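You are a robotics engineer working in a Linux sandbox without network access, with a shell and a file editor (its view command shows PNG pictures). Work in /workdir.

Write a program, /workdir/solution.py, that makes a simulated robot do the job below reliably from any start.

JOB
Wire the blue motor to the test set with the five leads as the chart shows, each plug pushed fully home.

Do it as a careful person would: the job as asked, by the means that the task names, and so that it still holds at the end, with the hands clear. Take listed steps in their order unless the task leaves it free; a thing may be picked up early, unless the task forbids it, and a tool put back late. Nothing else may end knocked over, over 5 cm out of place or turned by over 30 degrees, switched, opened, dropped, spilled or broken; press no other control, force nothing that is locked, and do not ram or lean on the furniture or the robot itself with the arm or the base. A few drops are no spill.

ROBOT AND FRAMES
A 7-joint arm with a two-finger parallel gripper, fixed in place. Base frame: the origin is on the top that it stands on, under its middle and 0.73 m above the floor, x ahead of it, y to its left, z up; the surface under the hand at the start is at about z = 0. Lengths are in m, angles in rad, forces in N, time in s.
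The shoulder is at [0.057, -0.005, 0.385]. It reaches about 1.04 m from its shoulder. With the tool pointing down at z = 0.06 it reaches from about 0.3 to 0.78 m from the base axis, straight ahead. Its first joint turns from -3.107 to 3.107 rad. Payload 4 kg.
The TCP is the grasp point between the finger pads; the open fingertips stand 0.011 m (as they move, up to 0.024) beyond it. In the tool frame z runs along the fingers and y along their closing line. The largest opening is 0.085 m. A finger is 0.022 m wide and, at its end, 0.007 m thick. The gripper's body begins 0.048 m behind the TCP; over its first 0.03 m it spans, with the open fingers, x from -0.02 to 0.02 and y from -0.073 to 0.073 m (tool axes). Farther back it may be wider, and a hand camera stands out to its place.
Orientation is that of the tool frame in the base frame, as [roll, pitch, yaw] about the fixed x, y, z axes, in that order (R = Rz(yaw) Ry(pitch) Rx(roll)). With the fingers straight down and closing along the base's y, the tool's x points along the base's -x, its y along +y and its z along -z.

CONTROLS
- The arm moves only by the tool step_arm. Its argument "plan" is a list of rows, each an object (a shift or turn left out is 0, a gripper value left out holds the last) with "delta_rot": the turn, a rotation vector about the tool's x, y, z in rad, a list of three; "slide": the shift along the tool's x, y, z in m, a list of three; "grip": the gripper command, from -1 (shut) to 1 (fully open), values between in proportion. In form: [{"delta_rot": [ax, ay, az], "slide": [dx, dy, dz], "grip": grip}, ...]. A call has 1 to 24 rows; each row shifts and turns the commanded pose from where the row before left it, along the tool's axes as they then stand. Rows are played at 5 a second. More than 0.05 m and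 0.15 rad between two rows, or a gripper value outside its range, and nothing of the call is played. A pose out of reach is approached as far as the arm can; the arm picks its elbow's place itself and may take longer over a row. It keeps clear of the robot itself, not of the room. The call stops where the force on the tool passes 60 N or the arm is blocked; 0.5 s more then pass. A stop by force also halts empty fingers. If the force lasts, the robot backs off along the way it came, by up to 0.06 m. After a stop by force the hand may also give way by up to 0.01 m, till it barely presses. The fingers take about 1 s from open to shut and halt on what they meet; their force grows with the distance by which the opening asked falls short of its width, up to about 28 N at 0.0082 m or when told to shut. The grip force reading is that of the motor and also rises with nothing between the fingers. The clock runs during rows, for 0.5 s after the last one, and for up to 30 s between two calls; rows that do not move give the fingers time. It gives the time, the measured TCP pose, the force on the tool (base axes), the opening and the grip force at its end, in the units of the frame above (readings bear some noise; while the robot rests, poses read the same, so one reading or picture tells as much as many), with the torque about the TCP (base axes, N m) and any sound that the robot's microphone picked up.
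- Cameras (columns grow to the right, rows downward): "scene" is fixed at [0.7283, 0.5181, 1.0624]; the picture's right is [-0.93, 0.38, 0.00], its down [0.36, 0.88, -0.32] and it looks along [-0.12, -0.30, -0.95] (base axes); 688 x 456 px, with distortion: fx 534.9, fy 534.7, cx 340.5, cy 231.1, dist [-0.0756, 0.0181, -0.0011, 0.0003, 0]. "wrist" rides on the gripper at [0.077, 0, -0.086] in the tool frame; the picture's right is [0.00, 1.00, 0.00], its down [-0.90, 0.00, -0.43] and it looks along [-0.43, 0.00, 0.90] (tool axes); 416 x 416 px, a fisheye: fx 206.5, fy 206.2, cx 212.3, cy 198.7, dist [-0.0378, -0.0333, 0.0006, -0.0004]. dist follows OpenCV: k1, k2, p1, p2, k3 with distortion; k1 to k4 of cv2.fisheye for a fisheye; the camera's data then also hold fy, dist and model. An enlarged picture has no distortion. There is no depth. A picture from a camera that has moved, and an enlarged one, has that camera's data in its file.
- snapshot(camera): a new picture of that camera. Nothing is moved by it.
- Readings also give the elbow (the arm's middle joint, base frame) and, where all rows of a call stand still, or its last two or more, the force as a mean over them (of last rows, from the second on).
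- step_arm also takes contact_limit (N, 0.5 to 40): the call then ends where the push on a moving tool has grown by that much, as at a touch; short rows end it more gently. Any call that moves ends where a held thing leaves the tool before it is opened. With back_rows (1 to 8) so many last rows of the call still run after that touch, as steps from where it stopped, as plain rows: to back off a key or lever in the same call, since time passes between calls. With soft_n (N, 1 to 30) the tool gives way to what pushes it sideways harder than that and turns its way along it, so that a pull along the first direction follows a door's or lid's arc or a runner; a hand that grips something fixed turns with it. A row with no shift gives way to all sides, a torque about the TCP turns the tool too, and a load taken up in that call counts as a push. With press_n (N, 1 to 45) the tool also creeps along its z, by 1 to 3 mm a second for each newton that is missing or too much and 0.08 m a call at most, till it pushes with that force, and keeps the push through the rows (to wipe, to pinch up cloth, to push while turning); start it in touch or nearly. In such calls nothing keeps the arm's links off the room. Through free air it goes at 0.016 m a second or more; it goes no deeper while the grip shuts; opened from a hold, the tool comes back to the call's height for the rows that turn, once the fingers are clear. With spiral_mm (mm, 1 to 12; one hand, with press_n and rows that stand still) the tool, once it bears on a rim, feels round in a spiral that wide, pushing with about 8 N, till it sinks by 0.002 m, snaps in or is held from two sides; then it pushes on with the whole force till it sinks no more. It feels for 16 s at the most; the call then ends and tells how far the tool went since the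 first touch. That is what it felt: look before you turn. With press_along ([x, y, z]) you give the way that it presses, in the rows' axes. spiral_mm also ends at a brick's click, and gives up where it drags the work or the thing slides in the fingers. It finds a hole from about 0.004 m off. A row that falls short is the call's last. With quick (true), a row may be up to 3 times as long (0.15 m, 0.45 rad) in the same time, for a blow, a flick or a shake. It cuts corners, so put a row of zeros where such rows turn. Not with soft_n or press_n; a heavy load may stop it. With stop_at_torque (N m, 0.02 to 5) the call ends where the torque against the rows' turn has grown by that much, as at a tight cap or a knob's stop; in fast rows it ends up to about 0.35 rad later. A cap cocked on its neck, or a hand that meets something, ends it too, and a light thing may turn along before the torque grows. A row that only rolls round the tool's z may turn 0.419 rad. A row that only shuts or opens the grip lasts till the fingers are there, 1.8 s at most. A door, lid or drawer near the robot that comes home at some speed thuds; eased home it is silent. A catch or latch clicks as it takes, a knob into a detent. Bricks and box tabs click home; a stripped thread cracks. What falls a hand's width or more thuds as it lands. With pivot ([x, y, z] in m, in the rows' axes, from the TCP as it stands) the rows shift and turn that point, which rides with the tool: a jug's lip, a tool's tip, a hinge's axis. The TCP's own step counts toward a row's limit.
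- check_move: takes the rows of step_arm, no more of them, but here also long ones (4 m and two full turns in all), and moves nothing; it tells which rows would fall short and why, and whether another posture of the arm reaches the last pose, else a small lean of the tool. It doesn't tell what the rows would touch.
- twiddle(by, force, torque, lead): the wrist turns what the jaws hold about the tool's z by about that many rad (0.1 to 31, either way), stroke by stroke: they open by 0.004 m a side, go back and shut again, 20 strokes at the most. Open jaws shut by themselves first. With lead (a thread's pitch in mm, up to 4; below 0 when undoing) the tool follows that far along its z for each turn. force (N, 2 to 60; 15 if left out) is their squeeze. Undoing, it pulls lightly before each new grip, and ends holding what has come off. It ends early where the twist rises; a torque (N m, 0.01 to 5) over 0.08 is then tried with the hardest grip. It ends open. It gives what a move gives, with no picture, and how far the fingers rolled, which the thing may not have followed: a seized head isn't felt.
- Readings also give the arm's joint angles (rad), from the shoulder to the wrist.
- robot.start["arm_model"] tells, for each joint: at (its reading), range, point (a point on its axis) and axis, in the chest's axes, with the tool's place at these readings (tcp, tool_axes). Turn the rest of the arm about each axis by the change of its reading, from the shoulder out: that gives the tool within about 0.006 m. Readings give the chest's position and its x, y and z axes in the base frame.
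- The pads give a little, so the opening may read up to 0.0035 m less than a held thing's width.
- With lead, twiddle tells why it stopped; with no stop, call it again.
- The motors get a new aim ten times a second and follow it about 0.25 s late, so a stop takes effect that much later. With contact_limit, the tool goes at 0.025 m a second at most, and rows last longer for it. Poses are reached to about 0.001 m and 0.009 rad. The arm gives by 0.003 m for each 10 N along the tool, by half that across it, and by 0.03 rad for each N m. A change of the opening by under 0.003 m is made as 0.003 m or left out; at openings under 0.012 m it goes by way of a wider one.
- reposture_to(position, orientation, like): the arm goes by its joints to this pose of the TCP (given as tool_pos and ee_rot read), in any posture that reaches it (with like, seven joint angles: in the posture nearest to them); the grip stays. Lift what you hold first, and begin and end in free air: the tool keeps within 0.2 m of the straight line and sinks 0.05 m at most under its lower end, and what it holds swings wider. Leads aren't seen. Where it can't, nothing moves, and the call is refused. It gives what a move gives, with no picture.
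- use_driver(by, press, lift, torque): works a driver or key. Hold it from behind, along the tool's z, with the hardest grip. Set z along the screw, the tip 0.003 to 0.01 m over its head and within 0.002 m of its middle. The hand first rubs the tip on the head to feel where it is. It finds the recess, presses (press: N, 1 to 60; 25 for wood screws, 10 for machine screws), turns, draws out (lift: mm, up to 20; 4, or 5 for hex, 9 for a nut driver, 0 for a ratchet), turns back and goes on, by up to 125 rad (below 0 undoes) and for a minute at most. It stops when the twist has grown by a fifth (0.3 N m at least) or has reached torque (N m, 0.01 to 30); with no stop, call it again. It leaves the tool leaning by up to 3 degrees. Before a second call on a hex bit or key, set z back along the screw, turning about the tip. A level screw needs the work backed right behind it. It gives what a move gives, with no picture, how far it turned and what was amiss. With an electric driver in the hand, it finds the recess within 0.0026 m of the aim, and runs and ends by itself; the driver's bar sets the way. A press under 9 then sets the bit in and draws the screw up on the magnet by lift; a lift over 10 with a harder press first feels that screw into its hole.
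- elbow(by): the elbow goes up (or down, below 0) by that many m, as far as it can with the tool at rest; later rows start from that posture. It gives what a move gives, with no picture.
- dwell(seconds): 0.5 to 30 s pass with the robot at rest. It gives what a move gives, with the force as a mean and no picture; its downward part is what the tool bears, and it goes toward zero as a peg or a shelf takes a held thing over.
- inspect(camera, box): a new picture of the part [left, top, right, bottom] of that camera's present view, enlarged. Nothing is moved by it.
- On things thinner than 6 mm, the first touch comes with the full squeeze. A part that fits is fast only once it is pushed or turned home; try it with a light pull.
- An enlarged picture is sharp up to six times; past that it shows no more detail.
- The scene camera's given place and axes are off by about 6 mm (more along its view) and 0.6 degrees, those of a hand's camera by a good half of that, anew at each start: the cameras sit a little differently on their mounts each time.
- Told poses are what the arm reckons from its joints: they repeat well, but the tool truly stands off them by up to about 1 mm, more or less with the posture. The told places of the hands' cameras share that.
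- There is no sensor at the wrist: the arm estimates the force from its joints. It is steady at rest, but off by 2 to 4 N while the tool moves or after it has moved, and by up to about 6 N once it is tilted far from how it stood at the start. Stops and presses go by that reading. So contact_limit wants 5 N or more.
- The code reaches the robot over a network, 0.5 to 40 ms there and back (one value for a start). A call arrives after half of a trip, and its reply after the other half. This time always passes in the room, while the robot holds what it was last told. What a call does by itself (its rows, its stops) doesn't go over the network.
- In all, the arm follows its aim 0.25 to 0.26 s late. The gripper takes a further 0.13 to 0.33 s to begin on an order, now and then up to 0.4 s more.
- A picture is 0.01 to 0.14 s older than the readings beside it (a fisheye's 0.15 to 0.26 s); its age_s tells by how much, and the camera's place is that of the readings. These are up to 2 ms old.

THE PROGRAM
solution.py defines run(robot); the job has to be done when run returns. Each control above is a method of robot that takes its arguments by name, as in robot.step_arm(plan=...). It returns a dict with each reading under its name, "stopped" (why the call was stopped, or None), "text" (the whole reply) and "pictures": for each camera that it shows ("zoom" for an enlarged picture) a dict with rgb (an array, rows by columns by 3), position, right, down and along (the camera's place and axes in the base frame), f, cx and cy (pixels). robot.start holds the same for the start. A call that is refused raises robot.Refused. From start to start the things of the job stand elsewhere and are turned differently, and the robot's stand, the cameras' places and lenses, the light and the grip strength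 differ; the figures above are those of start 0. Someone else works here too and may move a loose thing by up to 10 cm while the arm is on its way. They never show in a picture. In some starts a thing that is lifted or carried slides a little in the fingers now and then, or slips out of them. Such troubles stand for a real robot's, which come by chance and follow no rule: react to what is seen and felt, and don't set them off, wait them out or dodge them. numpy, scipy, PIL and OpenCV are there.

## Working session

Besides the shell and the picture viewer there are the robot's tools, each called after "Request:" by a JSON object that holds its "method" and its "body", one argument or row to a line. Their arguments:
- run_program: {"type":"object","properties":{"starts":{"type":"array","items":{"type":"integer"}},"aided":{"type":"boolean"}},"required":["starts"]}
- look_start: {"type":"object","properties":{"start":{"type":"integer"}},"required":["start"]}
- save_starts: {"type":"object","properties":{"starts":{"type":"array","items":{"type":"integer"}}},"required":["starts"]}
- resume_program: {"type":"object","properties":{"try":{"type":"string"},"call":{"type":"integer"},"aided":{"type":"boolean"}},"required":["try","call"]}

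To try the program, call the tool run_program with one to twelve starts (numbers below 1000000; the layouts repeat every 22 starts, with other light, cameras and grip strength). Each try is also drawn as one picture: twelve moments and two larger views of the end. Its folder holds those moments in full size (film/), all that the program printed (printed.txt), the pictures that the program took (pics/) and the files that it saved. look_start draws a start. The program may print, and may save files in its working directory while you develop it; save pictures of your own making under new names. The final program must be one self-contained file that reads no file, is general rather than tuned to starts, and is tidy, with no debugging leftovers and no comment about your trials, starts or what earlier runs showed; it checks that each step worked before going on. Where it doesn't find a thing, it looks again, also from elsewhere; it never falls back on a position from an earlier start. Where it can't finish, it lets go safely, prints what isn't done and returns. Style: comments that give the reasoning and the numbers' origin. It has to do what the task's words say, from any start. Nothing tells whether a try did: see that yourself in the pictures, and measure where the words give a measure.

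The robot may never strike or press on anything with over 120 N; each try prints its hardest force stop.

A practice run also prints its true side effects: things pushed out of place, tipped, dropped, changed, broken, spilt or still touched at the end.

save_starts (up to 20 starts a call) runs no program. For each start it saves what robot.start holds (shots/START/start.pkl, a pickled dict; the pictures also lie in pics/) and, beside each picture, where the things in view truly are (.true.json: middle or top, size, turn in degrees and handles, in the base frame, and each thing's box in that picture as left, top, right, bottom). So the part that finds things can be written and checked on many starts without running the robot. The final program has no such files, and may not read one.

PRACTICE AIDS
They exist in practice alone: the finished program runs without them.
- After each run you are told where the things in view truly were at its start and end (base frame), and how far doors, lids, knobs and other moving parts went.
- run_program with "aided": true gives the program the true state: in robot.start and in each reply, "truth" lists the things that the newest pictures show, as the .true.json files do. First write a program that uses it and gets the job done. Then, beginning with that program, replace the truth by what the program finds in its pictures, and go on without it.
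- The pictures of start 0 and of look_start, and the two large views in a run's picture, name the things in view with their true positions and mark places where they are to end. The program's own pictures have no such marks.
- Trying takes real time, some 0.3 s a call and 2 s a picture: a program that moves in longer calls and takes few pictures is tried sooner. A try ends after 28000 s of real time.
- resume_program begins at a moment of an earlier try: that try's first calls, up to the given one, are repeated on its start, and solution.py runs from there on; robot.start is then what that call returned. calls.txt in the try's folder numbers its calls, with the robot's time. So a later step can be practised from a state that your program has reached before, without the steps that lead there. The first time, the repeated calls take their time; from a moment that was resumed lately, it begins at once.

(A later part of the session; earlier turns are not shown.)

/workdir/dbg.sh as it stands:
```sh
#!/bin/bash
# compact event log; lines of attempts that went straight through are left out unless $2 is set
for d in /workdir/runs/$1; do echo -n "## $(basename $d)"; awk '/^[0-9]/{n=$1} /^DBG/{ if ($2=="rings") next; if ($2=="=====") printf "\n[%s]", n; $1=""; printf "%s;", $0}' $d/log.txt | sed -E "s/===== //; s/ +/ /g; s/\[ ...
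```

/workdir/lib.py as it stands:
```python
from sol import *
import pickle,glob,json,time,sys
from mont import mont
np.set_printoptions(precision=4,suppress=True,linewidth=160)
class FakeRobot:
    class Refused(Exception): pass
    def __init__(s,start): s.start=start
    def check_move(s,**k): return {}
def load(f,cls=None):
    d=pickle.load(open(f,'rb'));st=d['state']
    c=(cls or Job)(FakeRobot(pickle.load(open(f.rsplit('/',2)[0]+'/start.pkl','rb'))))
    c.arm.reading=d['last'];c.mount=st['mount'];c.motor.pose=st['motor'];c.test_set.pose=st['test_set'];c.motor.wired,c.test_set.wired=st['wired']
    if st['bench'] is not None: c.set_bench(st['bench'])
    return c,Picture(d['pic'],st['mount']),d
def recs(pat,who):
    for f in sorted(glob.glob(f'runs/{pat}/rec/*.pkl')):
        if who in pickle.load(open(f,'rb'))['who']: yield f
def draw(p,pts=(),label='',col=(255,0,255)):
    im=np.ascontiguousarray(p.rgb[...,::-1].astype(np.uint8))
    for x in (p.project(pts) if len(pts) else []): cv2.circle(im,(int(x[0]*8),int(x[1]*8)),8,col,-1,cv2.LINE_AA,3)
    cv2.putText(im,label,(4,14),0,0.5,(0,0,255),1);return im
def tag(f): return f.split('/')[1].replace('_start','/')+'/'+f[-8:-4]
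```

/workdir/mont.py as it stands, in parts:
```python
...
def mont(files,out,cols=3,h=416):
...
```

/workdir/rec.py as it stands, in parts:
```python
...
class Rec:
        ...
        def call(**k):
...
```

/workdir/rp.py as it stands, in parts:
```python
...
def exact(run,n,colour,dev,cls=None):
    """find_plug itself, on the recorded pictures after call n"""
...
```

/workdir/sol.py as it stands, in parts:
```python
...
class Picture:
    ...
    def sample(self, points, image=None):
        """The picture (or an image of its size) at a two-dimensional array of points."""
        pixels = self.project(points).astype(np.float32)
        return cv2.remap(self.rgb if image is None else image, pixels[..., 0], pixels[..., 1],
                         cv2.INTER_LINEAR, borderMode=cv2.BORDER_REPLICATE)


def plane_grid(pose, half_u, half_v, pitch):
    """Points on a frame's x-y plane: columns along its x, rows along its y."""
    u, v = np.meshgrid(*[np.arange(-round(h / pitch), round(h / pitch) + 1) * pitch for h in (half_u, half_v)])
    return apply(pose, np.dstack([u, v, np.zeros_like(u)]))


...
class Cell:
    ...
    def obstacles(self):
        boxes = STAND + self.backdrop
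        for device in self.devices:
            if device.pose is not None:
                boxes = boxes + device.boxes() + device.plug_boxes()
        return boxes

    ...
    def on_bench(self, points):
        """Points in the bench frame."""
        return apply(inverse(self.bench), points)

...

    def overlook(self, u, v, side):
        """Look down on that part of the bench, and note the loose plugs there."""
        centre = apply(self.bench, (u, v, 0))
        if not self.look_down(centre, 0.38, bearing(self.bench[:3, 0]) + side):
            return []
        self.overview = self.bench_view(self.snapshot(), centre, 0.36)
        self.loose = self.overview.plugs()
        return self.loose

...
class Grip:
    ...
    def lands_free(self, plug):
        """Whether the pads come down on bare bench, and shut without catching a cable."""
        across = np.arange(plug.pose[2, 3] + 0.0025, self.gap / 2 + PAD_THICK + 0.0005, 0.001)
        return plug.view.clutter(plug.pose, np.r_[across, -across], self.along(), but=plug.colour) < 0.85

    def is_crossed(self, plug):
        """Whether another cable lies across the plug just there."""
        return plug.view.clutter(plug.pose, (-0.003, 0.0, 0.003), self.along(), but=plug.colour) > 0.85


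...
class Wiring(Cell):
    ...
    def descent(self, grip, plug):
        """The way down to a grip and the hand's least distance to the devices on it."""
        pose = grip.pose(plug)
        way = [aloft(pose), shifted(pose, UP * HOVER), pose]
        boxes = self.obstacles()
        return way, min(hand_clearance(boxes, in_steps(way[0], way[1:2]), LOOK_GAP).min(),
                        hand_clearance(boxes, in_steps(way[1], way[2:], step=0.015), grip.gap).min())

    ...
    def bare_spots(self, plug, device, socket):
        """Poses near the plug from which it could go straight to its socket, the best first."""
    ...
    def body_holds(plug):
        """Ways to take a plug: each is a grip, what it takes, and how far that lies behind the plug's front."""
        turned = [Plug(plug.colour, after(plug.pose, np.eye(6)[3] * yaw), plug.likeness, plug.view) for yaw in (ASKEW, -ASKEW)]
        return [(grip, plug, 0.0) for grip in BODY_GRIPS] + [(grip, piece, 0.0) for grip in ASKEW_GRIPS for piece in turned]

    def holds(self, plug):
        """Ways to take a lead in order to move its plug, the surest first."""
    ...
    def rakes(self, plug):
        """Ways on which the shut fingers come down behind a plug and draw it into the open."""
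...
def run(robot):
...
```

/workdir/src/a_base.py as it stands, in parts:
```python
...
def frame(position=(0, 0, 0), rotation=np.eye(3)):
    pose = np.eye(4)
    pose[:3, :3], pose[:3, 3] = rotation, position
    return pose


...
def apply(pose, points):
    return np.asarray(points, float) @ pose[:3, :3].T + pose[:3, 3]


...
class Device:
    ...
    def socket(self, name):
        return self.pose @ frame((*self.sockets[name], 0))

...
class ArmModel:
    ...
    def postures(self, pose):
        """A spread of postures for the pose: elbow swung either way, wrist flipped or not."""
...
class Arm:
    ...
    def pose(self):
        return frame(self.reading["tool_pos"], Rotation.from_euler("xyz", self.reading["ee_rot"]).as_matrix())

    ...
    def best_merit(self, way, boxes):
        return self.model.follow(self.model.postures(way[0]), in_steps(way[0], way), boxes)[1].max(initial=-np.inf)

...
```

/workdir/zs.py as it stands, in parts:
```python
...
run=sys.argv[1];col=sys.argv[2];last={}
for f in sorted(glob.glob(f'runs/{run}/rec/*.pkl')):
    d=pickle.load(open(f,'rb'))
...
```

```bash
cd /workdir && ./dbg.sh '030_start30' all | sed -E 's/ stage[^;]*;//g' | cut -c1-200 | head -16; cat > t2.py <<'E'
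# usage: t2.py run call... : the first overview after each call, rectified over the whole front of the bench
from lib import *
ims=[];run=sys.argv[1].replace('/','_start')
for a in sys.argv[2:]:
    if '/' in a: run=a.replace('/','_start');continue
    f=next(f for f in recs(run,'overlook') if int(f[-8:-4])>int(a))
    c,p,d=load(f);eye=c.on_bench(p.pose[:3,3])
    g=plane_grid(c.bench@frame((eye[0],-.17,.004)),.3,.2,.0012)[::-1]
    im=np.ascontiguousarray(p.sample(g)[...,::-1].astype(np.uint8))
    cv2.putText(im,run[9:]+':'+f[-8:-4],(4,14),0,.5,(0,0,255),1);ims.append(im)
mont(ims,'v/m.png',3,500)
E
python t2.py 030/30 130 220 330 380 450 586; cat mont.py
```

```text
## 030_start30
[85] black set; rough[.22,-.21]; slip 6.0; !! the fingers didnt get the lead alone;
[126] black set; rough[.14,-.12]; slip 9.1; slip 10.3; slip 6.8; slip -2.6; over .0 5.0; hop 5.3; push T -11.8;
[186] black motor; rough[-.43,-.2]; slip 5.3; slip .3; over -.2 5.2; hop 6.4; push T -10.8;
[244] yellow set; over -.0 5.0; hop 4.8; push T -12.1;
[293] yellow motor; over -2.3 4.9; hop 5.8; push T -11.2;
[334] green set; over .0 5.7; hop 5.6; push T -11.8;
[382] green motor; rough[-.51,-.12]; slip .6; over .0 5.2; hop 5.7; push T -11.4;
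[436] blue set; over -.0 4.7; hop 5.4; push T -17.2;
[486] blue motor; rough[-.47,-.24]; slip 1.8; over -.1 5.5; hop 5.6; push T -11.7;
[540] red set; over -.4 5.4; hop 5.8; push T -12.1;
[586] red motor; !! there is no way to get at the red plug; afresh; drawn T [-1.7,.1,.1] .0127;
[636] red set; !! the red plug lies under the wired leads;
[655] red motor; over -5.2 5.5; hop 5.9; push T -12.7;
[701] red set; rough[-.32,-.15];
[752] red set; !! the red plug lies under the wired leads; afresh; drawn T [-1.8,.5,-.7] .0135;
import sys,cv2,numpy as np
def mont(files,out,cols=3,h=416):
    ims=[]
    for f in files:
        im=cv2.imread(f) if isinstance(f,str) else f
        im=cv2.resize(im,(int(im.shape[1]*h/im.shape[0]),h),interpolation=cv2.INTER_AREA if im.shape[0]>h else cv2.INTER_CUBIC)
        if isinstance(f,str): cv2.putText(im,f.split('/')[-1][:-4],(4,14),0,0.45,(0,0,255),1)
        ims.append(im)
    rows=[np.hstack(ims[i:i+cols]) for i in range(0,len(ims),cols)]
    W=max(r.shape[1] for r in rows)
    cv2.imwrite(out,np.vstack([np.pad(r,((0,0),(0,W-r.shape[1]),(0,0))) for r in rows]))
if __name__=='__main__':
    mont(sys.argv[3:],'/workdir/v/m.png',int(sys.argv[1]),int(sys.argv[2]))
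```

View /workdir/v/m.png

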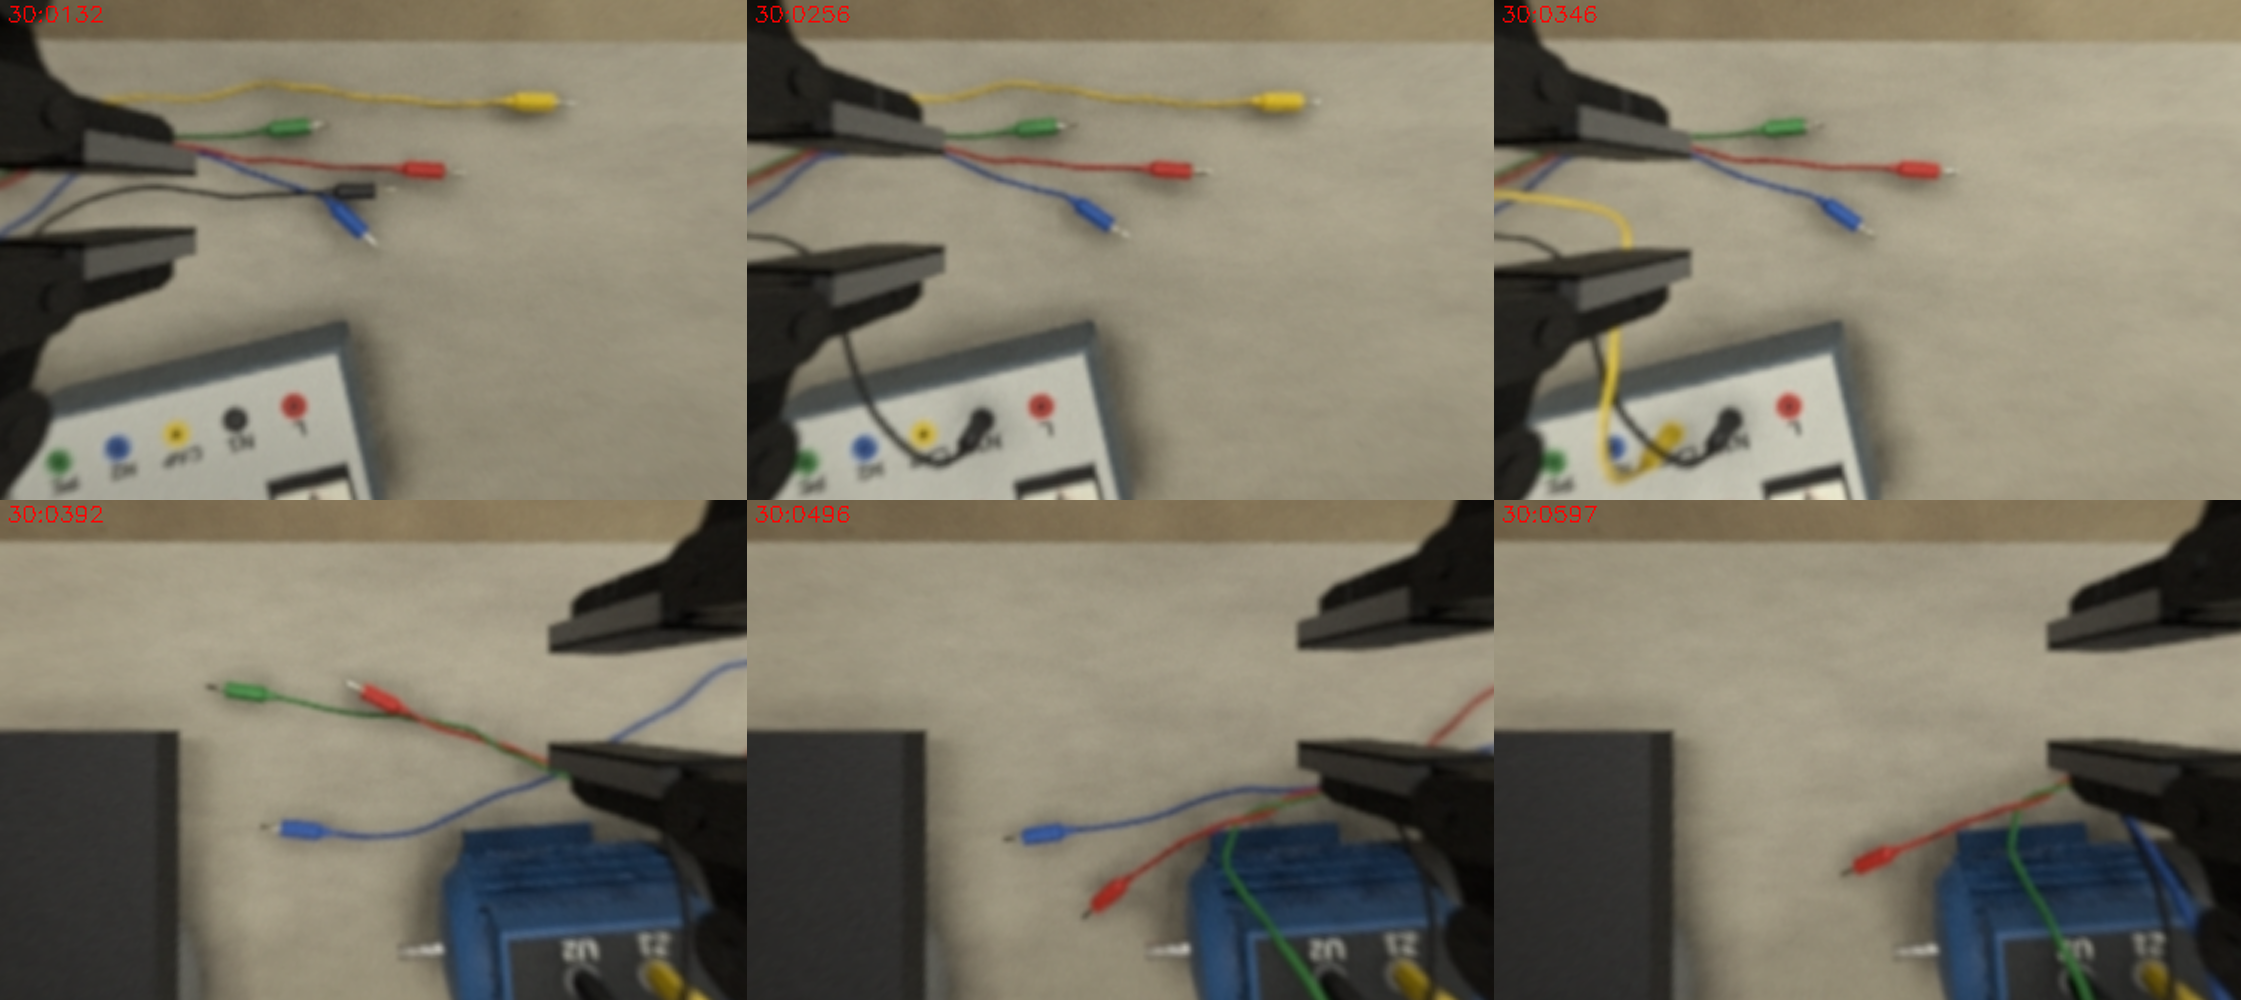

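```bash
cd /workdir && cat > t3.py <<'E'
from fake import *
np.set_printoptions(precision=3)
c,plug=exact('030_start30',586,'red',0);B=c.obstacles()+[BENCH]
print(c.on_bench(plug.middle),c.on_bench(c.motor.pose[:3,3]),c.on_bench(c.test_set.pose[:3,3]),np.degrees(plug.yaw),plug.pose[:3,3])
print([(g.lands_free(plug),g.is_crossed(plug),round(c.descent(g,plug.pose)[1],4)) for g in FINE_GRIPS[:3]])
spots=list(itertools.islice(c.bare_spots(plug,c.motor,'U1'),6));print([c.on_bench(s[:3,3]) for s in spots])
c.look_along=lambda p:[]
H=list(itertools.islice(c.holds(plug),6));print([(np.round(list(vars(h[0]).values()),3)) for h in H])
top=apply(c.test_set.socket('L'),UP*.04);print('tether',np.linalg.norm(apply(plug.pose,(0,0,-.05))-top))
E
python t3.py; awk '/^[0-9]/{n=$1} n>=597 && n<=640' runs/030_start30/log.txt | sed -E 's/ q \[[^]]*\]//; s/ t [0-9.]*//' | cut -c1-170 | grep -E "afresh|DBG"
```

```text
[-0.385 -0.257  0.006] [-0.262 -0.29   0.138] [ 0.016 -0.322  0.071] -157.09255723748112 [0.242 0.103 0.007]
[(np.True_, np.False_, np.float64(-0.042)), (np.True_, np.False_, np.float64(-0.0411)), (np.True_, np.False_, np.float64(-0.0411))]
[array([-0.399, -0.143,  0.006]), array([-0.359, -0.143,  0.006]), array([-0.369, -0.183,  0.006]), array([-0.439, -0.153,  0.006]), array([-0.379, -0.113,  0.006]), array([-0.419, -0.113,  0.006])]
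[]
tether 0.4505046702271796
DBG nogrip [(1, 0, 11, -42)]
DBG TROUBLE there is no way to get at the red plug
DBG afresh
611 repo p [0.6639, 0.2213, 0.3334] F [-0.2, -0.2, 1.0] gap 0.022 n/lay_afresh/approach/travel/swing ['like [0.0, 0.0, 0.01, -0.0, -0.01, -0.0, 0.0]']
612 repo p [0.8432, 0.2334, 0.4333] F [-0.1, -0.2, 0.0] gap 0.022 n/lay_afresh/approach/travel/swing ['like [-0.0, -0.0, -0.01, -0.0, -0.04, 0.01, 0.04]']
613 repo p [0.8883, 0.2402, 0.4499] F [-0.8, 0.9, -1.6] gap 0.022 n/lay_afresh/approach/travel/swing ['like [0.0, 0.0, 0.0, 0.0, -0.0, 0.0, -0.0]']
614 repo p [0.8298, 0.1785, 0.3599] F [-1.8, 0.1, 0.1] gap 0.022 n/lay_afresh/approach/travel/swing ['like [0.01, 0.0, 0.02, -0.0, -0.01, -0.01, -0.0]']
615 repo p [0.7252, 0.0549, 0.2762] F [-1.2, 0.6, 0.4] gap 0.022 n/lay_afresh/approach/travel/swing ['like [0.01, 0.0, 0.03, -0.0, -0.02, -0.01, 0.01]']
618 step p [0.7242, 0.0558, 0.2743] F [-1.4, 0.0, 0.3] gap 0.022 trouble_in/lay_afresh/open_to/play 
619 step p [0.7246, 0.0563, 0.1325] F [-2.0, 0.7, 0.7] gap 0.022 le_in/lay_afresh/move/attempt/play 
620 step p [0.7259, 0.0808, 0.1022] F [-1.2, -0.3, 0.3] gap 0.022 trouble_in/lay_afresh/attempt/play 
621 step p [0.7259, 0.0807, 0.102] F [-0.9, -0.5, 0.6] gap 0.0127 trouble_in/lay_afresh/open_to/play 
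622 step p [0.7258, 0.0808, 0.102] F [0.2, -0.2, -3.5] gap 0.0127 n/lay_afresh/draw_out/attempt/play 
623 step p [0.7258, 0.0809, 0.133] F [-1.7, 0.1, 0.1] gap 0.0127 n/lay_afresh/draw_out/attempt/play ['heard: pop']
DBG drawn True [-1.7, 0.1, 0.1] 0.0127
624 step p [0.7167, 0.1153, 0.214] F [-1.5, -1.0, 0.3] gap 0.0127 trouble_in/lay_afresh/attempt/play 
625 step p [0.7097, 0.1851, 0.2761] F [-1.8, 0.0, -0.7] gap 0.0127 trouble_in/lay_afresh/attempt/play 
626 step p [0.7191, 0.2155, 0.3896] F [-1.0, -0.3, -0.1] gap 0.0127 trouble_in/lay_afresh/attempt/play 
627 step p [0.7288, 0.2468, 0.5067] F [-0.3, -0.4, -0.5] gap 0.0127 trouble_in/lay_afresh/attempt/play 
628 step p [0.7371, 0.2737, 0.611] F [-2.0, -1.8, -4.5] gap 0.0127 trouble_in/lay_afresh/attempt/play 
629 step p [0.6064, 0.2751, 0.4673] F [1.1, -1.1, 0.1] gap 0.0127 le_in/lay_afresh/move/attempt/play 
630 step p [0.4755, 0.2761, 0.3216] F [0.2, -0.2, 0.6] gap 0.0127 le_in/lay_afresh/move/attempt/play 
631 step p [0.3452, 0.2775, 0.1767] F [-0.6, 0.1, 0.8] gap 0.0127 le_in/lay_afresh/move/attempt/play 
632 step p [0.2059, 0.2781, 0.0502] F [-2.3, -0.6, 1.5] gap 0.0127 le_in/lay_afresh/move/attempt/play 
633 step p [0.1906, 0.2784, 0.0388] F [-1.9, 0.2, 0.5] gap 0.0127 le_in/lay_afresh/move/attempt/play 
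634 step p [0.177, 0.2757, 0.0261] F [-3.5, -0.3, 4.1] gap 0.0127 e_in/lay_afresh/lower/attempt/play 
635 step p [0.1779, 0.2751, 0.0249] F [-2.7, 0.2, 1.9] gap 0.022 _in/lay_afresh/let_go/open_to/play 
636 step p [0.1775, 0.2753, 0.0556] F [-1.5, -0.7, 0.0] gap 0.022 _in/lay_afresh/let_go/attempt/play 
DBG ===== red test set
```

```bash
cd /workdir && cat > t3.py <<'E'
from fake import *
np.set_printoptions(precision=3)
c,plug=exact('030_start30',586,'red',0);B=c.obstacles()+[BENCH];m=c.arm.model
seen=set()
for g,piece,_ in c.body_holds(plug):
    key=(round(np.degrees(g.tilt)),round(np.degrees(g.roll)),g.flip,round(np.degrees(piece.yaw)))
    if g.floor or g.back not in (.015,.012): continue
    way,room=c.descent(g,piece.pose)
    if room>-.003:
        Q=m.postures(way[-1]);fr,mg=m.room(Q,B) if len(Q) else ([0],[0])
        print(key,round(room,4),len(Q),np.max(fr).round(3),np.max(mg).round(3),c.arm.best_merit(way,B))
    else: print(key,round(room,4),end=' | ')
R=list(c.rakes(plug));print(len(R),[round(c.arm.best_merit(w,B),2) for w in R[:30]])
print(m.low,m.high)
E
python t3.py
```

```text
(0, 0, False, -157) -0.0079 | (20, 0, False, -157) -0.0277 | (0, 0, True, -157) -0.0022 0 0 0 -inf
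(20, 0, True, -157) -0.0061 | (35, 0, False, -157) -0.0393 | (10, 0, False, -157) -0.0175 | (48, 0, False, -157) -0.0414 | (35, 0, True, -157) -0.0047 | (0, 12, False, -157) 0.0003 74 0.092 0.039 -inf
(0, -12, False, -157) -0.0139 | (20, 12, False, -157) -0.0183 | (20, -12, False, -157) -0.0299 | (0, 12, True, -157) 0.0003 67 0.092 0.039 -inf
(0, -12, True, -157) -0.0136 | (20, 12, True, -157) 0.0023 0 0 0 -inf
(20, -12, True, -157) -0.0029 0 0 0 -inf
(35, 12, False, -157) -0.0313 | (35, -12, False, -157) -0.0392 | (10, 12, False, -157) -0.0085 | (10, -12, False, -157) -0.0209 | (48, 12, False, -157) -0.036 | (48, -12, False, -157) -0.0397 | (35, 12, True, -157) -0.009 | (35, -12, True, -157) -0.0048 | (0, 0, False, -127) -0.0252 | (0, 0, False, 173) -0.0103 | (20, 0, False, -127) -0.0292 | (20, 0, False, 173) -0.0318 | (12, 0, False, -127) -0.0294 | (12, 0, False, 173) -0.0218 | (30, 0, False, -127) -0.0306 | (30, 0, False, 173) -0.0403 | (0, 12, False, -127) -0.0132 | (0, 12, False, 173) -0.0032 | (0, -12, False, -127) -0.0373 | (0, -12, False, 173) -0.0091 | 0 []
[-3.054 -2.199 -3.054  0.035 -3.054 -2.042 -3.054] [3.054 2.199 3.054 2.531 3.054 2.042 3.054]
```

```bash
cd /workdir && cat > t2.py <<'E'
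# usage: t2.py run call... : the overview before the first close look after each call, rectified
from lib import *
ims=[];run=sys.argv[1].replace('/','_start')
for a in sys.argv[2:]:
    if '/' in a: run=a.replace('/','_start');continue
    ov=None
    for f in sorted(glob.glob(f'runs/{run}/rec/*.pkl')):
        if int(f[-8:-4])<=int(a): continue
        who=pickle.load(open(f,'rb'))['who']
        if 'overlook' in who: ov=f
        elif ov: break
    c,p,d=load(ov);eye=c.on_bench(p.pose[:3,3])
    g=plane_grid(c.bench@frame((eye[0],-.17,.004)),.3,.2,.0012)[::-1]
    im=np.ascontiguousarray(p.sample(g)[...,::-1].astype(np.uint8))
    cv2.putText(im,run[9:]+':'+ov[-8:-4],(4,14),0,.5,(0,0,255),1);ims.append(im)
mont(ims,'v/m.png',3,340)
E
python t2.py 030/30 636 655 701 752 796 1022 030/76 459 498 530 581 640 680
```

```text
(no output)
```

View /workdir/v/m.png

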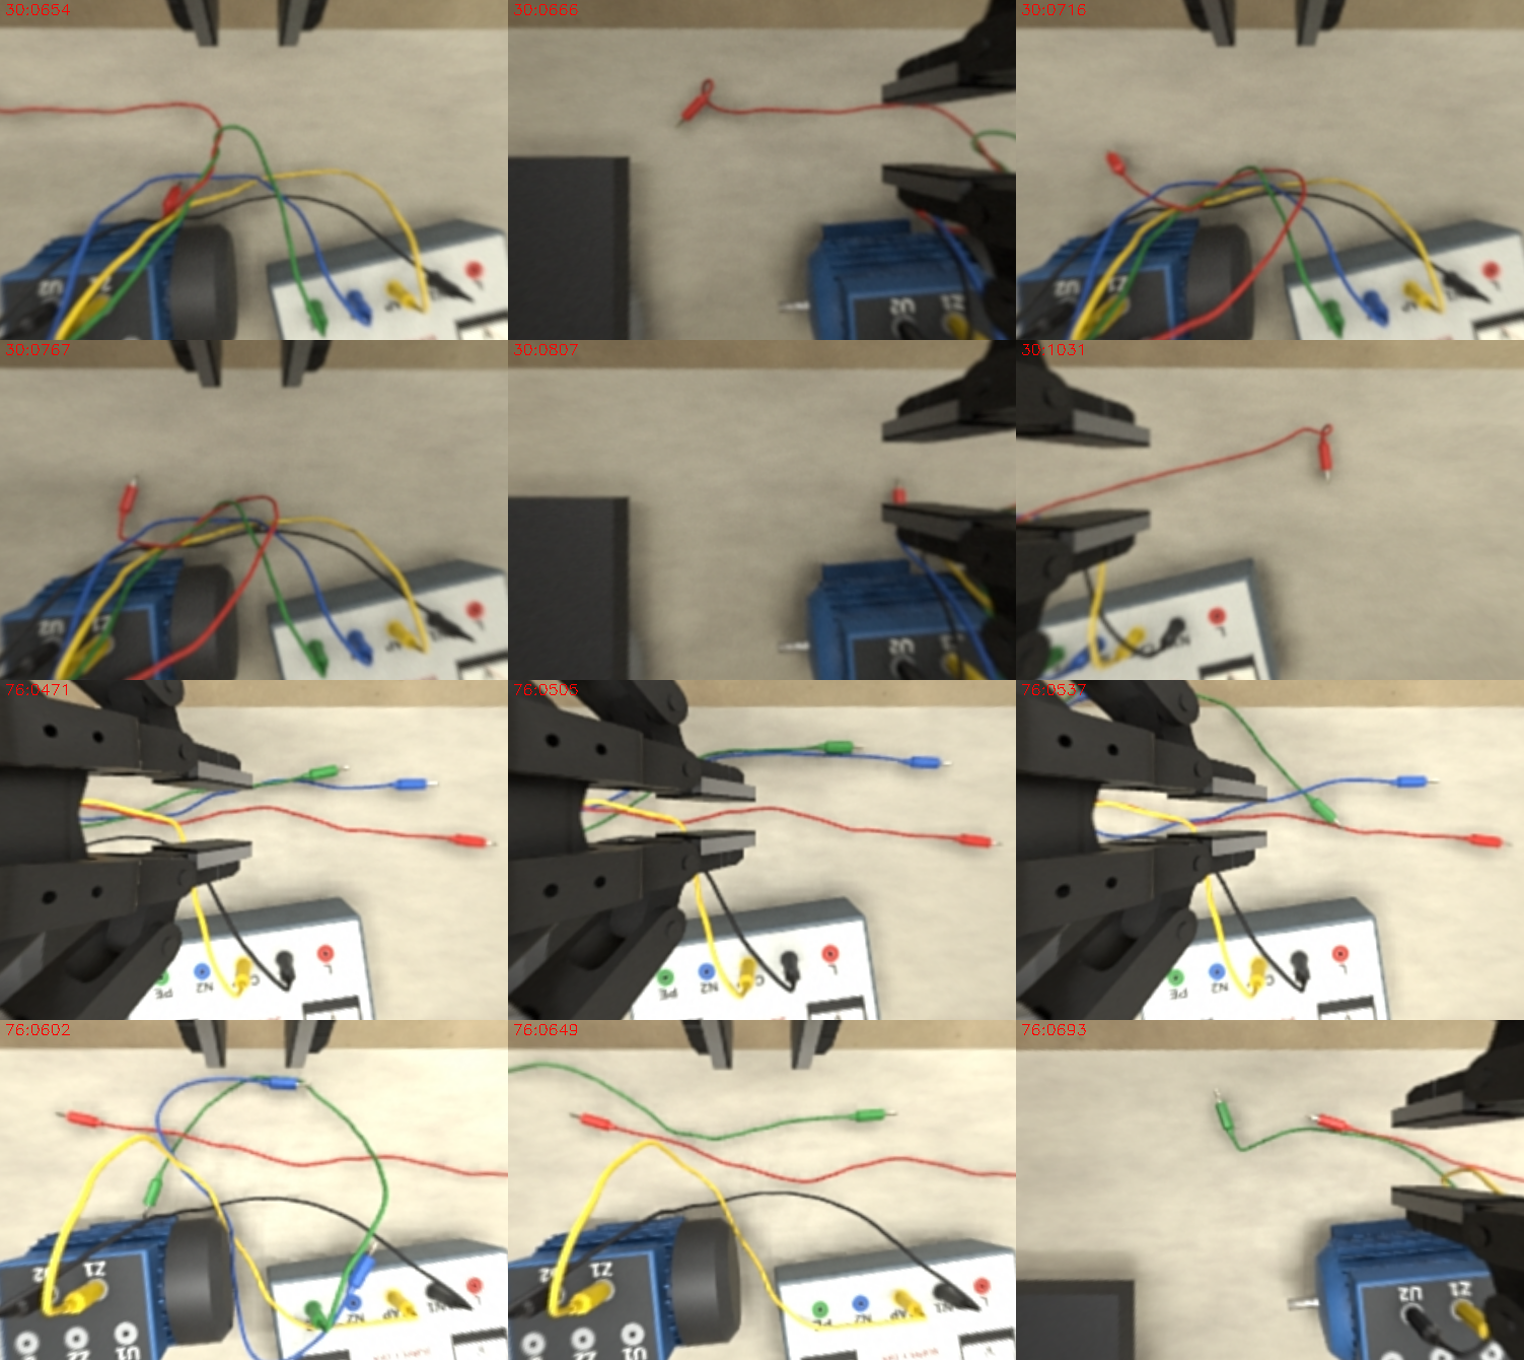

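```bash
cd /workdir && cat > pics.py <<'E'
# usage: pics.py run from to [h] : all recorded pictures between two calls
from lib import *
run=sys.argv[1].replace('/','_start');a,b=map(int,sys.argv[2:4]);ims=[]
for f in sorted(glob.glob(f'runs/{run}/rec/*.pkl')):
    if a<=int(f[-8:-4])<=b:
        c,p,d=load(f);ims.append(draw(p,label=f[-8:-4]+' '+'/'.join(d['who'].split('/')[-2:])))
mont(ims,'v/m.png',4,int(sys.argv[4]) if len(sys.argv)>4 else 330)
E
python pics.py 030/76 537 603;  awk '/^[0-9]/{n=$1} n>=548 && n<=590' runs/030_start76/log.txt | sed -E 's/ q \[[^]]*\]//; s/ t [0-9.]*//' | cut -c1-130 | grep -vE "settle|pic|enter"
```

```text
556 step p [0.6584, 0.3135, 0.1144] F [-0.6, -0.2, 0.5] gap 0.0139 nnect/wire/carry/move/attempt/play 
557 step p [0.5958, 0.2707, 0.1823] F [-0.2, 2.2, -1.3] gap 0.0139 nnect/wire/carry/move/attempt/play 
558 step p [0.5819, 0.1606, 0.2098] F [-0.5, 0.1, -1.2] gap 0.0139 nnect/wire/carry/move/attempt/play 
559 step p [0.5851, 0.1384, 0.1766] F [-0.4, 1.2, -0.9] gap 0.0139 nnect/wire/carry/move/attempt/play 
560 dwel p [0.585, 0.1386, 0.1765] F [-0.5, 1.4, -1.1] gap 0.0139 _lead/trouble_in/connect/wire/rest 
DBG rings ['PE', 'N2', 'L'] [ 0.  -0.1 -0. ]
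DBG over 5.6 5.9 [0.8 0.3 1. ]
DBG hop 1.0
DBG hop 0.7
DBG hop 5.6
579 step p [0.5816, 0.1613, 0.0983] F [-0.5, 3.9, 0.1] gap 0.0139 onnect/wire/push_home/attempt/play ['heard: snap', 'stopped in r
DBG push True -16.3
580 step p [0.5815, 0.1595, 0.0973] F [-0.1, 1.9, 0.0] gap 0.0224 connect/wire/leave_in/open_to/play 
581 step p [0.5853, 0.1307, 0.1251] F [0.4, 1.0, -1.5] gap 0.0224 connect/wire/leave_in/attempt/play 
DBG ===== green motor
582 step p [0.5858, 0.1311, 0.2754] F [-0.2, 1.3, -1.0] gap 0.0224 /look_down/go_to/rise/attempt/play 
583 repo p [0.5177, 0.2143, 0.2703] F [0.5, 2.0, -0.7] gap 0.0224 rlook/look_down/go_to/travel/swing ['like [-0.01, -0.0, -0.01, -
584 repo p [0.4442, 0.2723, 0.2695] F [0.1, 1.9, 0.2] gap 0.0224 rlook/look_down/go_to/travel/swing ['like [-0.02, -0.0, -0.04, -0
585 repo p [0.3754, 0.3103, 0.2736] F [0.3, 0.6, 0.5] gap 0.0224 rlook/look_down/go_to/travel/swing ['like [0.02, 0.0, 0.04, -0.0,
586 repo p [0.3141, 0.3367, 0.2819] F [-0.7, 1.0, -0.7] gap 0.0224 rlook/look_down/go_to/travel/swing ['like [-0.05, -0.01, -0.08,
588 step p [0.314, 0.3368, 0.281] F [0.0, 1.9, -1.0] gap 0.0224 own/go_to/travel/move/attempt/play 
589 step p [0.3138, 0.3366, 0.2808] F [0.2, 1.8, 0.1] gap 0.0224 /look_down/go_to/move/attempt/play 
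590 dwel p [0.3138, 0.3367, 0.281] F [0.2, 1.9, 0.1] gap 0.0224 plug/overlook/look_down/go_to/rest 
```

View /workdir/v/m.png

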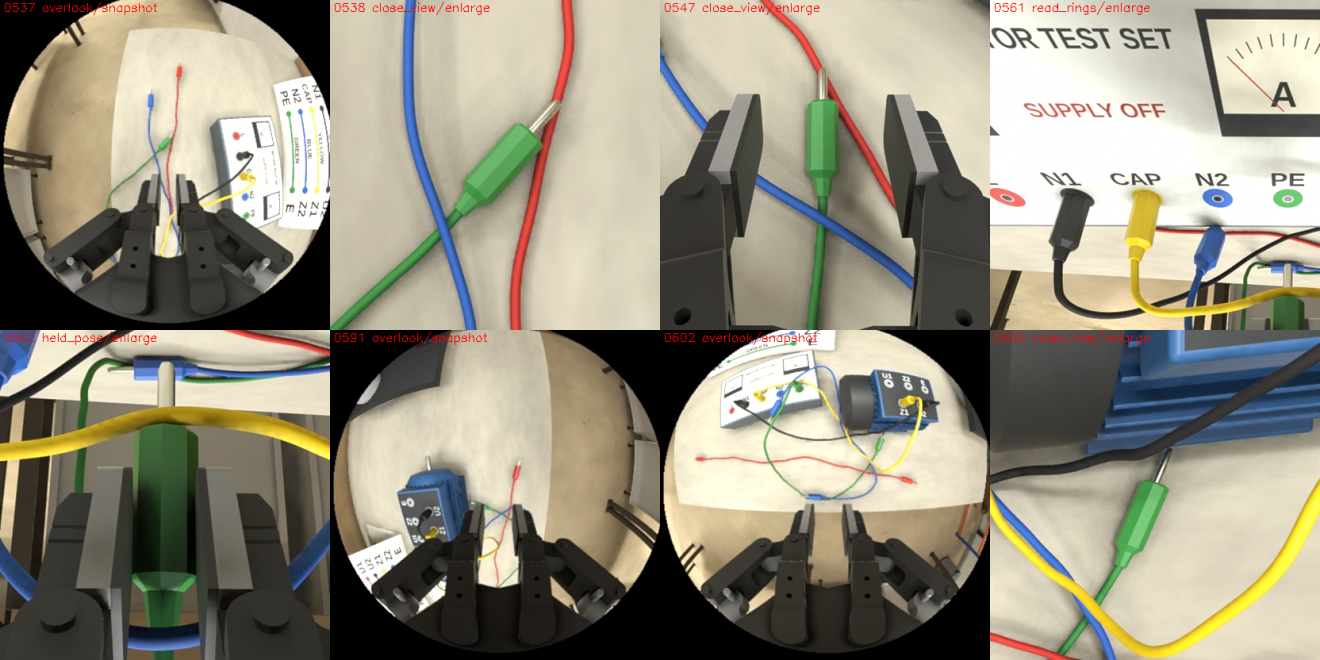

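```bash
cd /workdir && sed -n '1,175p' src/c_plugs.py
```

```text
# ---------------------------------------------------------------- finding plugs

# Hue (degrees) and strength of each lead's colour, as log ratios to the grey bench;
# in these terms light and colour cast drop out.
TINTS = {"red": (1, 0.75), "yellow": (56, 0.85), "green": (131, 0.43), "blue": (-143, 0.71)}
BODY_MIDDLE = np.array([0.0, 0.0, -BODY / 2])


def ramp(value, zero, one):
    return np.clip((value - zero) / (one - zero), 0, 1).astype(np.float32)


def plug_patch(across, along):
    """Points in a plug's middle plane, in its frame."""
    return np.array([(0, y, z) for z in along for y in across])


def hidden(eye, points, boxes):
    """Which of the points lie behind one of the boxes."""
    covered = np.zeros(np.shape(points)[:-1], bool)
    for box in boxes:
        start = apply(inverse(box.pose), eye)
        sight = apply(inverse(box.pose), points) - start + 1e-9
        a, b = (-box.half - start) / sight, (box.half - start) / sight
        covered |= np.maximum(np.minimum(a, b).max(-1), 0) < np.minimum(np.maximum(a, b).min(-1), 1)
    return covered


def climb(score, reach, rounds):
    """The small motion (shifts, rotation vector) with the best score, on ever finer grids."""
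    reach = np.array(reach, float)
    grid = np.array(list(itertools.product(*[np.linspace(-1, 1, 5) if r else [0] for r in reach])))
    best = np.zeros(6)
    for level in range(rounds):
        trials = best + grid * reach / 2 ** level
        best = trials[score(trials).argmax()]
    return best


def moved(plug, changes, points):
    """Points of a plug, for each of several small motions about its body's middle."""
    turned = (points - BODY_MIDDLE) @ turn(changes[:, 3:]).transpose(0, 2, 1)
    return apply(plug, turned + BODY_MIDDLE + changes[:, None, :3])


def after(plug, change):
    return plug @ frame(BODY_MIDDLE) @ nudge(change) @ frame(-BODY_MIDDLE)


def outline(plug, eye):
    """Sixteen points each on the body's two sides and two rims as seen from `eye`, and directions across them."""
    eye = apply(inverse(plug), eye)
    angles = np.arange(8) * np.pi / 4 + np.pi / 8
    angles = angles[np.argsort(wrap(angles - bearing(eye)))]
    corners = np.c_[np.cos(angles), np.sin(angles), np.zeros(8)] * PLUG_RADIUS / np.cos(np.pi / 8)
    aside = wrap(bearing((eye - corners).T) - bearing(eye))
    first, last = aside.argmax(), aside.argmin()
    sides = [corners[k] - UP * back for k in (first, last) for back in np.linspace(0.002, BODY - 0.002, 16)]
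    near, far = corners[first:last + 1], np.vstack([corners[last:], corners[:first + 1]])
    # From behind, the near half of the front rim is the outline; from in front, the far half.
    rims = [rim[int(k)] + k % 1 * (rim[int(k) + 1] - rim[int(k)])
            for rim in (near if eye[2] < 0 else far, near - UP * BODY) for k in np.linspace(0.03, 0.97, 16) * (len(rim) - 1)]
    return np.array(sides + rims), np.repeat([np.cross(UP, eye) / np.hypot(*eye[:2]), UP], 32, axis=0)


def fit_outline(picture, plug, is_rough=False):
    """The pose near that one at which a lying plug's outline meets the picture's edges."""
    def score(changes):
        one, other = (picture.sample(moved(plug, changes, points + side * width * across), smooth) for side in (-1, 1))
        # The root keeps a few strong foreign edges from outvoting the many right ones.
        strengths = np.sqrt(np.linalg.norm(one - other, axis=2)).reshape(len(changes), 4, -1).mean(2)
        return np.log(strengths + 0.3) @ (1.5, 1.5, 1.0, 1.0)

    pixel = np.linalg.norm(plug[:3, 3] - picture.pose[:3, 3]) / picture.focal[0]
    for width, part in ((max(0.0008, 1.5 * pixel), 1.0), (max(0.0003, 1.5 * pixel), 0.3)):
        points, across = outline(plug, picture.pose[:3, 3])
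        smooth = cv2.GaussianBlur(np.sqrt(picture.rgb), (0, 0), 0.6 * width / pixel)
        if is_rough and part == 1.0:        # shadows can put the pose from colours 0.005 m and 25 degrees off
            shifts = np.linspace(-0.005, 0.005, 11)
            trials = np.array([(0, y, z, yaw, 0, 0) for y in shifts for z in shifts for yaw in rad(np.arange(-28, 29, 3.5))])
            plug = after(plug, trials[score(trials).argmax()])
        plug = after(plug, climb(score, part * np.array([0, 0.0015, 0.0025, 0.06, 0, 0]), 4))
    return plug


# What shows of a held plug, as (radius, z, half the arc in degrees): the pin's tip, the lit
# middle and the whole of the body's front rim, its rear rim and the taper's two steps.
RIMS = [(0.0011, PIN, 50), (PLUG_RADIUS, 0.0, 13), (PLUG_RADIUS, 0.0, 55), (PLUG_RADIUS, -BODY, 50),
        (0.0038, -0.0327, 50), (0.0029, -0.0398, 50)]


def fit_held(picture, plug):
    """Where a plug really is that should be at that pose between the pads, and how well it fits.

    The pads leave it free to slide and to swing in their plane.  The camera lies in that
    plane, so it sees the swing only in the spacing of the rims.
    """
    arcs = [(radius, z, rad(np.linspace(-half, half, 8))) for radius, z, half in RIMS]
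    edges = [np.c_[radius * np.cos(arc), radius * np.sin(arc), np.full(8, z)] for radius, z, arc in arcs]
    # The sides of the pin and of the body's front; farther back they mirror in the pads.
    edges += [np.c_[np.zeros(8), np.tile([-radius, radius], 4), np.linspace(*span, 8)]
              for radius, span in ((0.002, (0.005, 0.013)), (PLUG_RADIUS, (-0.006, -0.001)))]
    across = np.repeat([UP] * len(RIMS) + [(0, 1, 0)] * 2, 8, axis=0)
    eye = apply(inverse(plug), picture.pose[:3, 3]) - BODY_MIDDLE
    tip, lever = plug @ frame(UP * PIN), PIN + 0.021        # from the tip to the grip point

    def shifts(changes):
        """The tip's shifts; x stands for the line of sight, which makes the unknowns independent."""
        return changes[:, :3] + changes[:, :1] * UP * eye[2] / eye[0]

    def score(changes, width, count=len(edges)):
        smooth = cv2.GaussianBlur(np.sqrt(picture.rgb), (0, 0), 0.6 * width * picture.focal[0] / np.linalg.norm(eye))
        sides = [(np.vstack(edges) - UP * PIN + side * width * across)[:8 * count] for side in (-1, 1)]
        one, other = (picture.sample(apply(tip, points @ turn(changes[:, 3:]).transpose(0, 2, 1) + shifts(changes)[:, None]),
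                                     smooth) for points in sides)
        strengths = np.sqrt(np.linalg.norm(one - other, axis=2)).reshape(len(changes), count, 8).mean(2)
        # Logarithms ask for every edge at once.  Of equal fits, the least slide and swing win.
        slide, swing = changes[:, 0] - lever * changes[:, 4], changes[:, 4]
        return np.log(strengths + 0.3).sum(1) - 0.3 * (slide / 0.004) ** 2 - 0.3 * np.abs(swing) / rad(10)

    trials = np.array([(slide + lever * swing, 0, along, 0, swing, 0) for slide in np.arange(-0.003, 0.0061, 0.001)
                       for along in np.arange(-0.018, 0.009, 0.0003) for swing in rad(np.arange(-21, 22, 1.5))])
    best = trials[score(trials, 0.0003, len(RIMS)).argmax()]
    best = best + climb(lambda changes: score(best + changes, 0.0003), (0.0008, 0.0015, 0.0002, 0, rad(2), 0), 2)
    best = best + climb(lambda changes: score(best + changes, 0.0002), (0.0006, 0.0003, 0.0002, 0, rad(1.5), 0), 3)
    return tip @ frame(shifts(best[None])[0], turn(best[3:])) @ frame(-UP * PIN), score(best[None], 0.0002)[0]


class Plug:
    """A plug that lies loose, and the view in which it was seen."""

    def __init__(self, colour, pose, likeness, view):
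        self.colour, self.pose, self.likeness, self.view = colour, pose, likeness, view
        self.middle = apply(pose, BODY_MIDDLE)
        self.yaw = bearing(pose[:3, 2])

    def boxes(self):
        return [Box(self.pose, (-PLUG_RADIUS, -PLUG_RADIUS, -BODY - 0.002), (PLUG_RADIUS, PLUG_RADIUS, 0)),
                Box(self.pose, (-PLUG_RADIUS, -0.003, -BODY - TAPER), (0.003, 0.003, PIN))]


class BenchView:
    """A picture of the bench, as maps of how much each pixel looks like each lead."""

    def __init__(self, picture, centre, radius, bench, boxes):
        self.picture, self.bench, self.boxes = picture, bench, boxes
        self.grid = plane_grid(frame((*centre[:2], PLUG_RADIUS)), radius, radius, 0.002)
        self.in_sight = self.sees(self.grid)
        # The bench is the lightest large thing there; the floor and shadows are darker.
        colours = picture.sample(self.grid)[self.in_sight]
        colours = colours if len(colours) > 100 else picture.rgb.reshape(-1, 3)
        colours = colours[np.argsort(colours.sum(1))]
        white = np.median(colours[len(colours) * 7 // 10:len(colours) * 19 // 20], axis=0)
        red, green, blue = np.log((cv2.GaussianBlur(picture.rgb, (0, 0), 0.6) + 4) / (white + 4)).transpose(2, 0, 1)
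        tint = (2 * red - green - blue) / np.sqrt(6) + 1j * (green - blue) / np.sqrt(2)
        self.paint = {colour: ramp(np.abs(tint) / strength, 0.25, 0.7)
                      * ramp(np.abs(wrap(np.angle(tint) - rad(hue))), rad(32), rad(18))
                      for colour, (hue, strength) in TINTS.items()}
        # Black is told from shadow by being narrow: darker than all within 0.01 m of it.
        dark = -(red + green + blue) / 3 * ramp(np.abs(tint), 0.33, 0.2)
        width = 2 * round(0.01 * picture.focal[0] / np.linalg.norm(picture.pose[:3, 3] - centre)) + 1
        narrow = cv2.morphologyEx(dark.astype(np.float32), cv2.MORPH_TOPHAT, np.ones((width, width)))
        self.paint["black"] = ramp(narrow, 0.2, 0.75)
        # The shadow beside a plug is narrow too, but stays under 1.0, where sharp black has 1.3 or more.
        self.solid = dict(self.paint, black=self.paint["black"] * ramp(dark, 0.9, 1.25))
        self.dark = ramp(dark, 0.5, 1.0)

    def sees(self, points):
        return self.picture.shows(points) & ~hidden(self.picture.pose[:3, 3], points, self.boxes)

    def shares(self, colour, plug, changes):
        """The share of that colour in the body's two halves, and in four patches round it."""
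        along = np.linspace(-BODY + 0.003, -0.003, 8)
```

```bash
cd /workdir && sed -n '175,260p' src/c_plugs.py
```

```text
        along = np.linspace(-BODY + 0.003, -0.003, 8)
        patches = [plug_patch([y], along) for y in (-0.004, 0.004, -0.0105, 0.0105)]
        patches += [plug_patch([-0.006, -0.005, 0.005, 0.006], z) for z in ((0.005, 0.008), (-0.036, -0.038))]
        paint = self.picture.sample(moved(plug, changes, np.vstack(patches)), self.paint[colour])
        return paint.reshape(len(changes), 6, -1).mean(2)

    def plug_near(self, colour, spot):
        """The likeliest plug of that colour with its body at about the spot."""
        def contrast(changes):
            shares = self.shares(colour, pose, changes)
            return shares[:, :2].mean(1) - shares[:, 2:].mean(1)

        pose = lying_plug(*spot[:2], 0.0) @ frame(-BODY_MIDDLE)
        shifts = np.arange(-0.009, 0.01, 0.003)
        coarse = np.array([(0, y, z, yaw, 0, 0) for y in shifts for z in shifts for yaw in rad(np.arange(0, 180, 15))])
        pose = after(pose, coarse[contrast(coarse).argmax()])
        pose = after(pose, climb(contrast, (0, 0.002, 0.004, 0.15, 0, 0), 3))
        shares = self.shares(colour, pose, np.zeros((1, 6)))[0]
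        return Plug(colour, self.pin_first(colour, pose), shares[:2].min() - (shares[2:].max() + shares[2:].mean()) / 2, self)

    def pin_first(self, colour, pose):
        """That pose of a plug's body or the reverse: the colour goes on in the taper and the cable, not in the pin."""
        ends = np.array([np.zeros(6), (0, 0, 0, np.pi, 0, 0)])
        taper = plug_patch((-0.001, 0.0, 0.001), -BODY - np.linspace(0.003, 0.014, 10))
        cable = plug_patch(np.linspace(-0.004, 0.004, 7), -BODY - np.linspace(TAPER, 0.028, 10))
        taper, cable = (self.picture.sample(moved(pose, ends, patch), self.paint[colour]).reshape(2, 10, -1)
                        for patch in (taper, cable))
        return after(pose, ends[(taper.min(2) + 0.3 * cable.max(2)).mean(1).argmax()])

    def shows_body(self, colour, pose):
        """Whether a plug's body at that pose has its colour; black counts even where it merges with shadow."""
        body = apply(pose, plug_patch((-0.004, 0.0, 0.004), np.linspace(-BODY + 0.002, -0.002, 10)))
        return self.picture.sample(body[None], self.dark if colour == "black" else self.paint[colour]).mean() > 0.65

    def plugs(self):
        """All loose plugs in sight, the likeliest first."""
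        found = []
        for colour, paint in self.paint.items():
            top = self.picture.sample(self.grid, paint)
            # Blobs as wide as a plug: blurred by 0.005 m, less blurred by 0.014 m.
            blobs = (cv2.GaussianBlur(top, (0, 0), 2.5) - cv2.GaussianBlur(top, (0, 0), 7)) * self.in_sight
            peaks = (blobs > 0.22) & (blobs == cv2.dilate(blobs, np.ones((7, 7))))
            found += [self.plug_near(colour, spot) for spot in self.grid[peaks][np.argsort(-blobs[peaks])[:16]]]
        plugs = []
        for plug in sorted(found, key=lambda plug: -plug.likeness):
            twin = any(other.colour == plug.colour and np.linalg.norm(other.middle - plug.middle) < 0.035 for other in plugs)
            if plug.likeness > 0.45 and not twin:
                plugs.append(plug)
        return plugs

    def cable(self, plug):
        """Pieces of a plug's cable, each with its distance from the plug's front, as far as it can be followed."""
        point, heading = apply(plug.pose, (0, 0, -BODY - TAPER)) * (1, 1, 0) + UP * CABLE_RADIUS, plug.yaw + np.pi
        bends, step = rad(np.arange(-42, 43, 6)), 0.008
        for back in np.arange(BODY + TAPER + step, 0.3, step):
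            ways = np.c_[np.cos(heading + bends), np.sin(heading + bends), np.zeros(len(bends))]
            # Looking 0.02 m ahead bridges the places where other cables cross it.
            paint = self.picture.sample(point + ways[:, None] * np.linspace(0.003, 0.02, 10)[:, None], self.paint[plug.colour])
            best = (paint.mean(1) - 0.15 * np.abs(bends)).argmax()
            point, heading = point + step * ways[best], heading + bends[best]
            if paint[best].mean() < 0.2 or not self.sees(point):
                return
            yield back, Plug(plug.colour, lying_plug(*point[:2], heading + np.pi, CABLE_RADIUS), paint[best].min(), self)

    def paint_at(self, points, but=None):
        """How much the points look like any lead, or any `but` the one of that colour."""
        paint = np.max([paint for colour, paint in self.solid.items() if colour != but], 0)
        # Beyond the edge there is only the brown floor.
        return self.picture.sample(points, paint) * (apply(inverse(self.bench), points)[..., 1] < -0.005)

    def clutter(self, plug, across, along, but=None):
        """The most lead colour in a patch given in a lying plug's frame."""
        return self.paint_at(apply(plug, plug_patch(across, along))[None], but).max()

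    def bare_radius(self, points, but):
        """How far the bench is seen to be bare round the points, but for one lead."""
        bare = self.in_sight & (self.paint_at(self.grid, but) < 0.4)
        radius = cv2.distanceTransform(np.pad(bare, 1).astype(np.uint8), cv2.DIST_L2, 5) * 0.002
        cells = np.clip(np.round((points - self.grid[0, 0])[..., :2] / 0.002).astype(int) + 1, 0, len(radius) - 1)
        return radius[cells[..., 1], cells[..., 0]]
```

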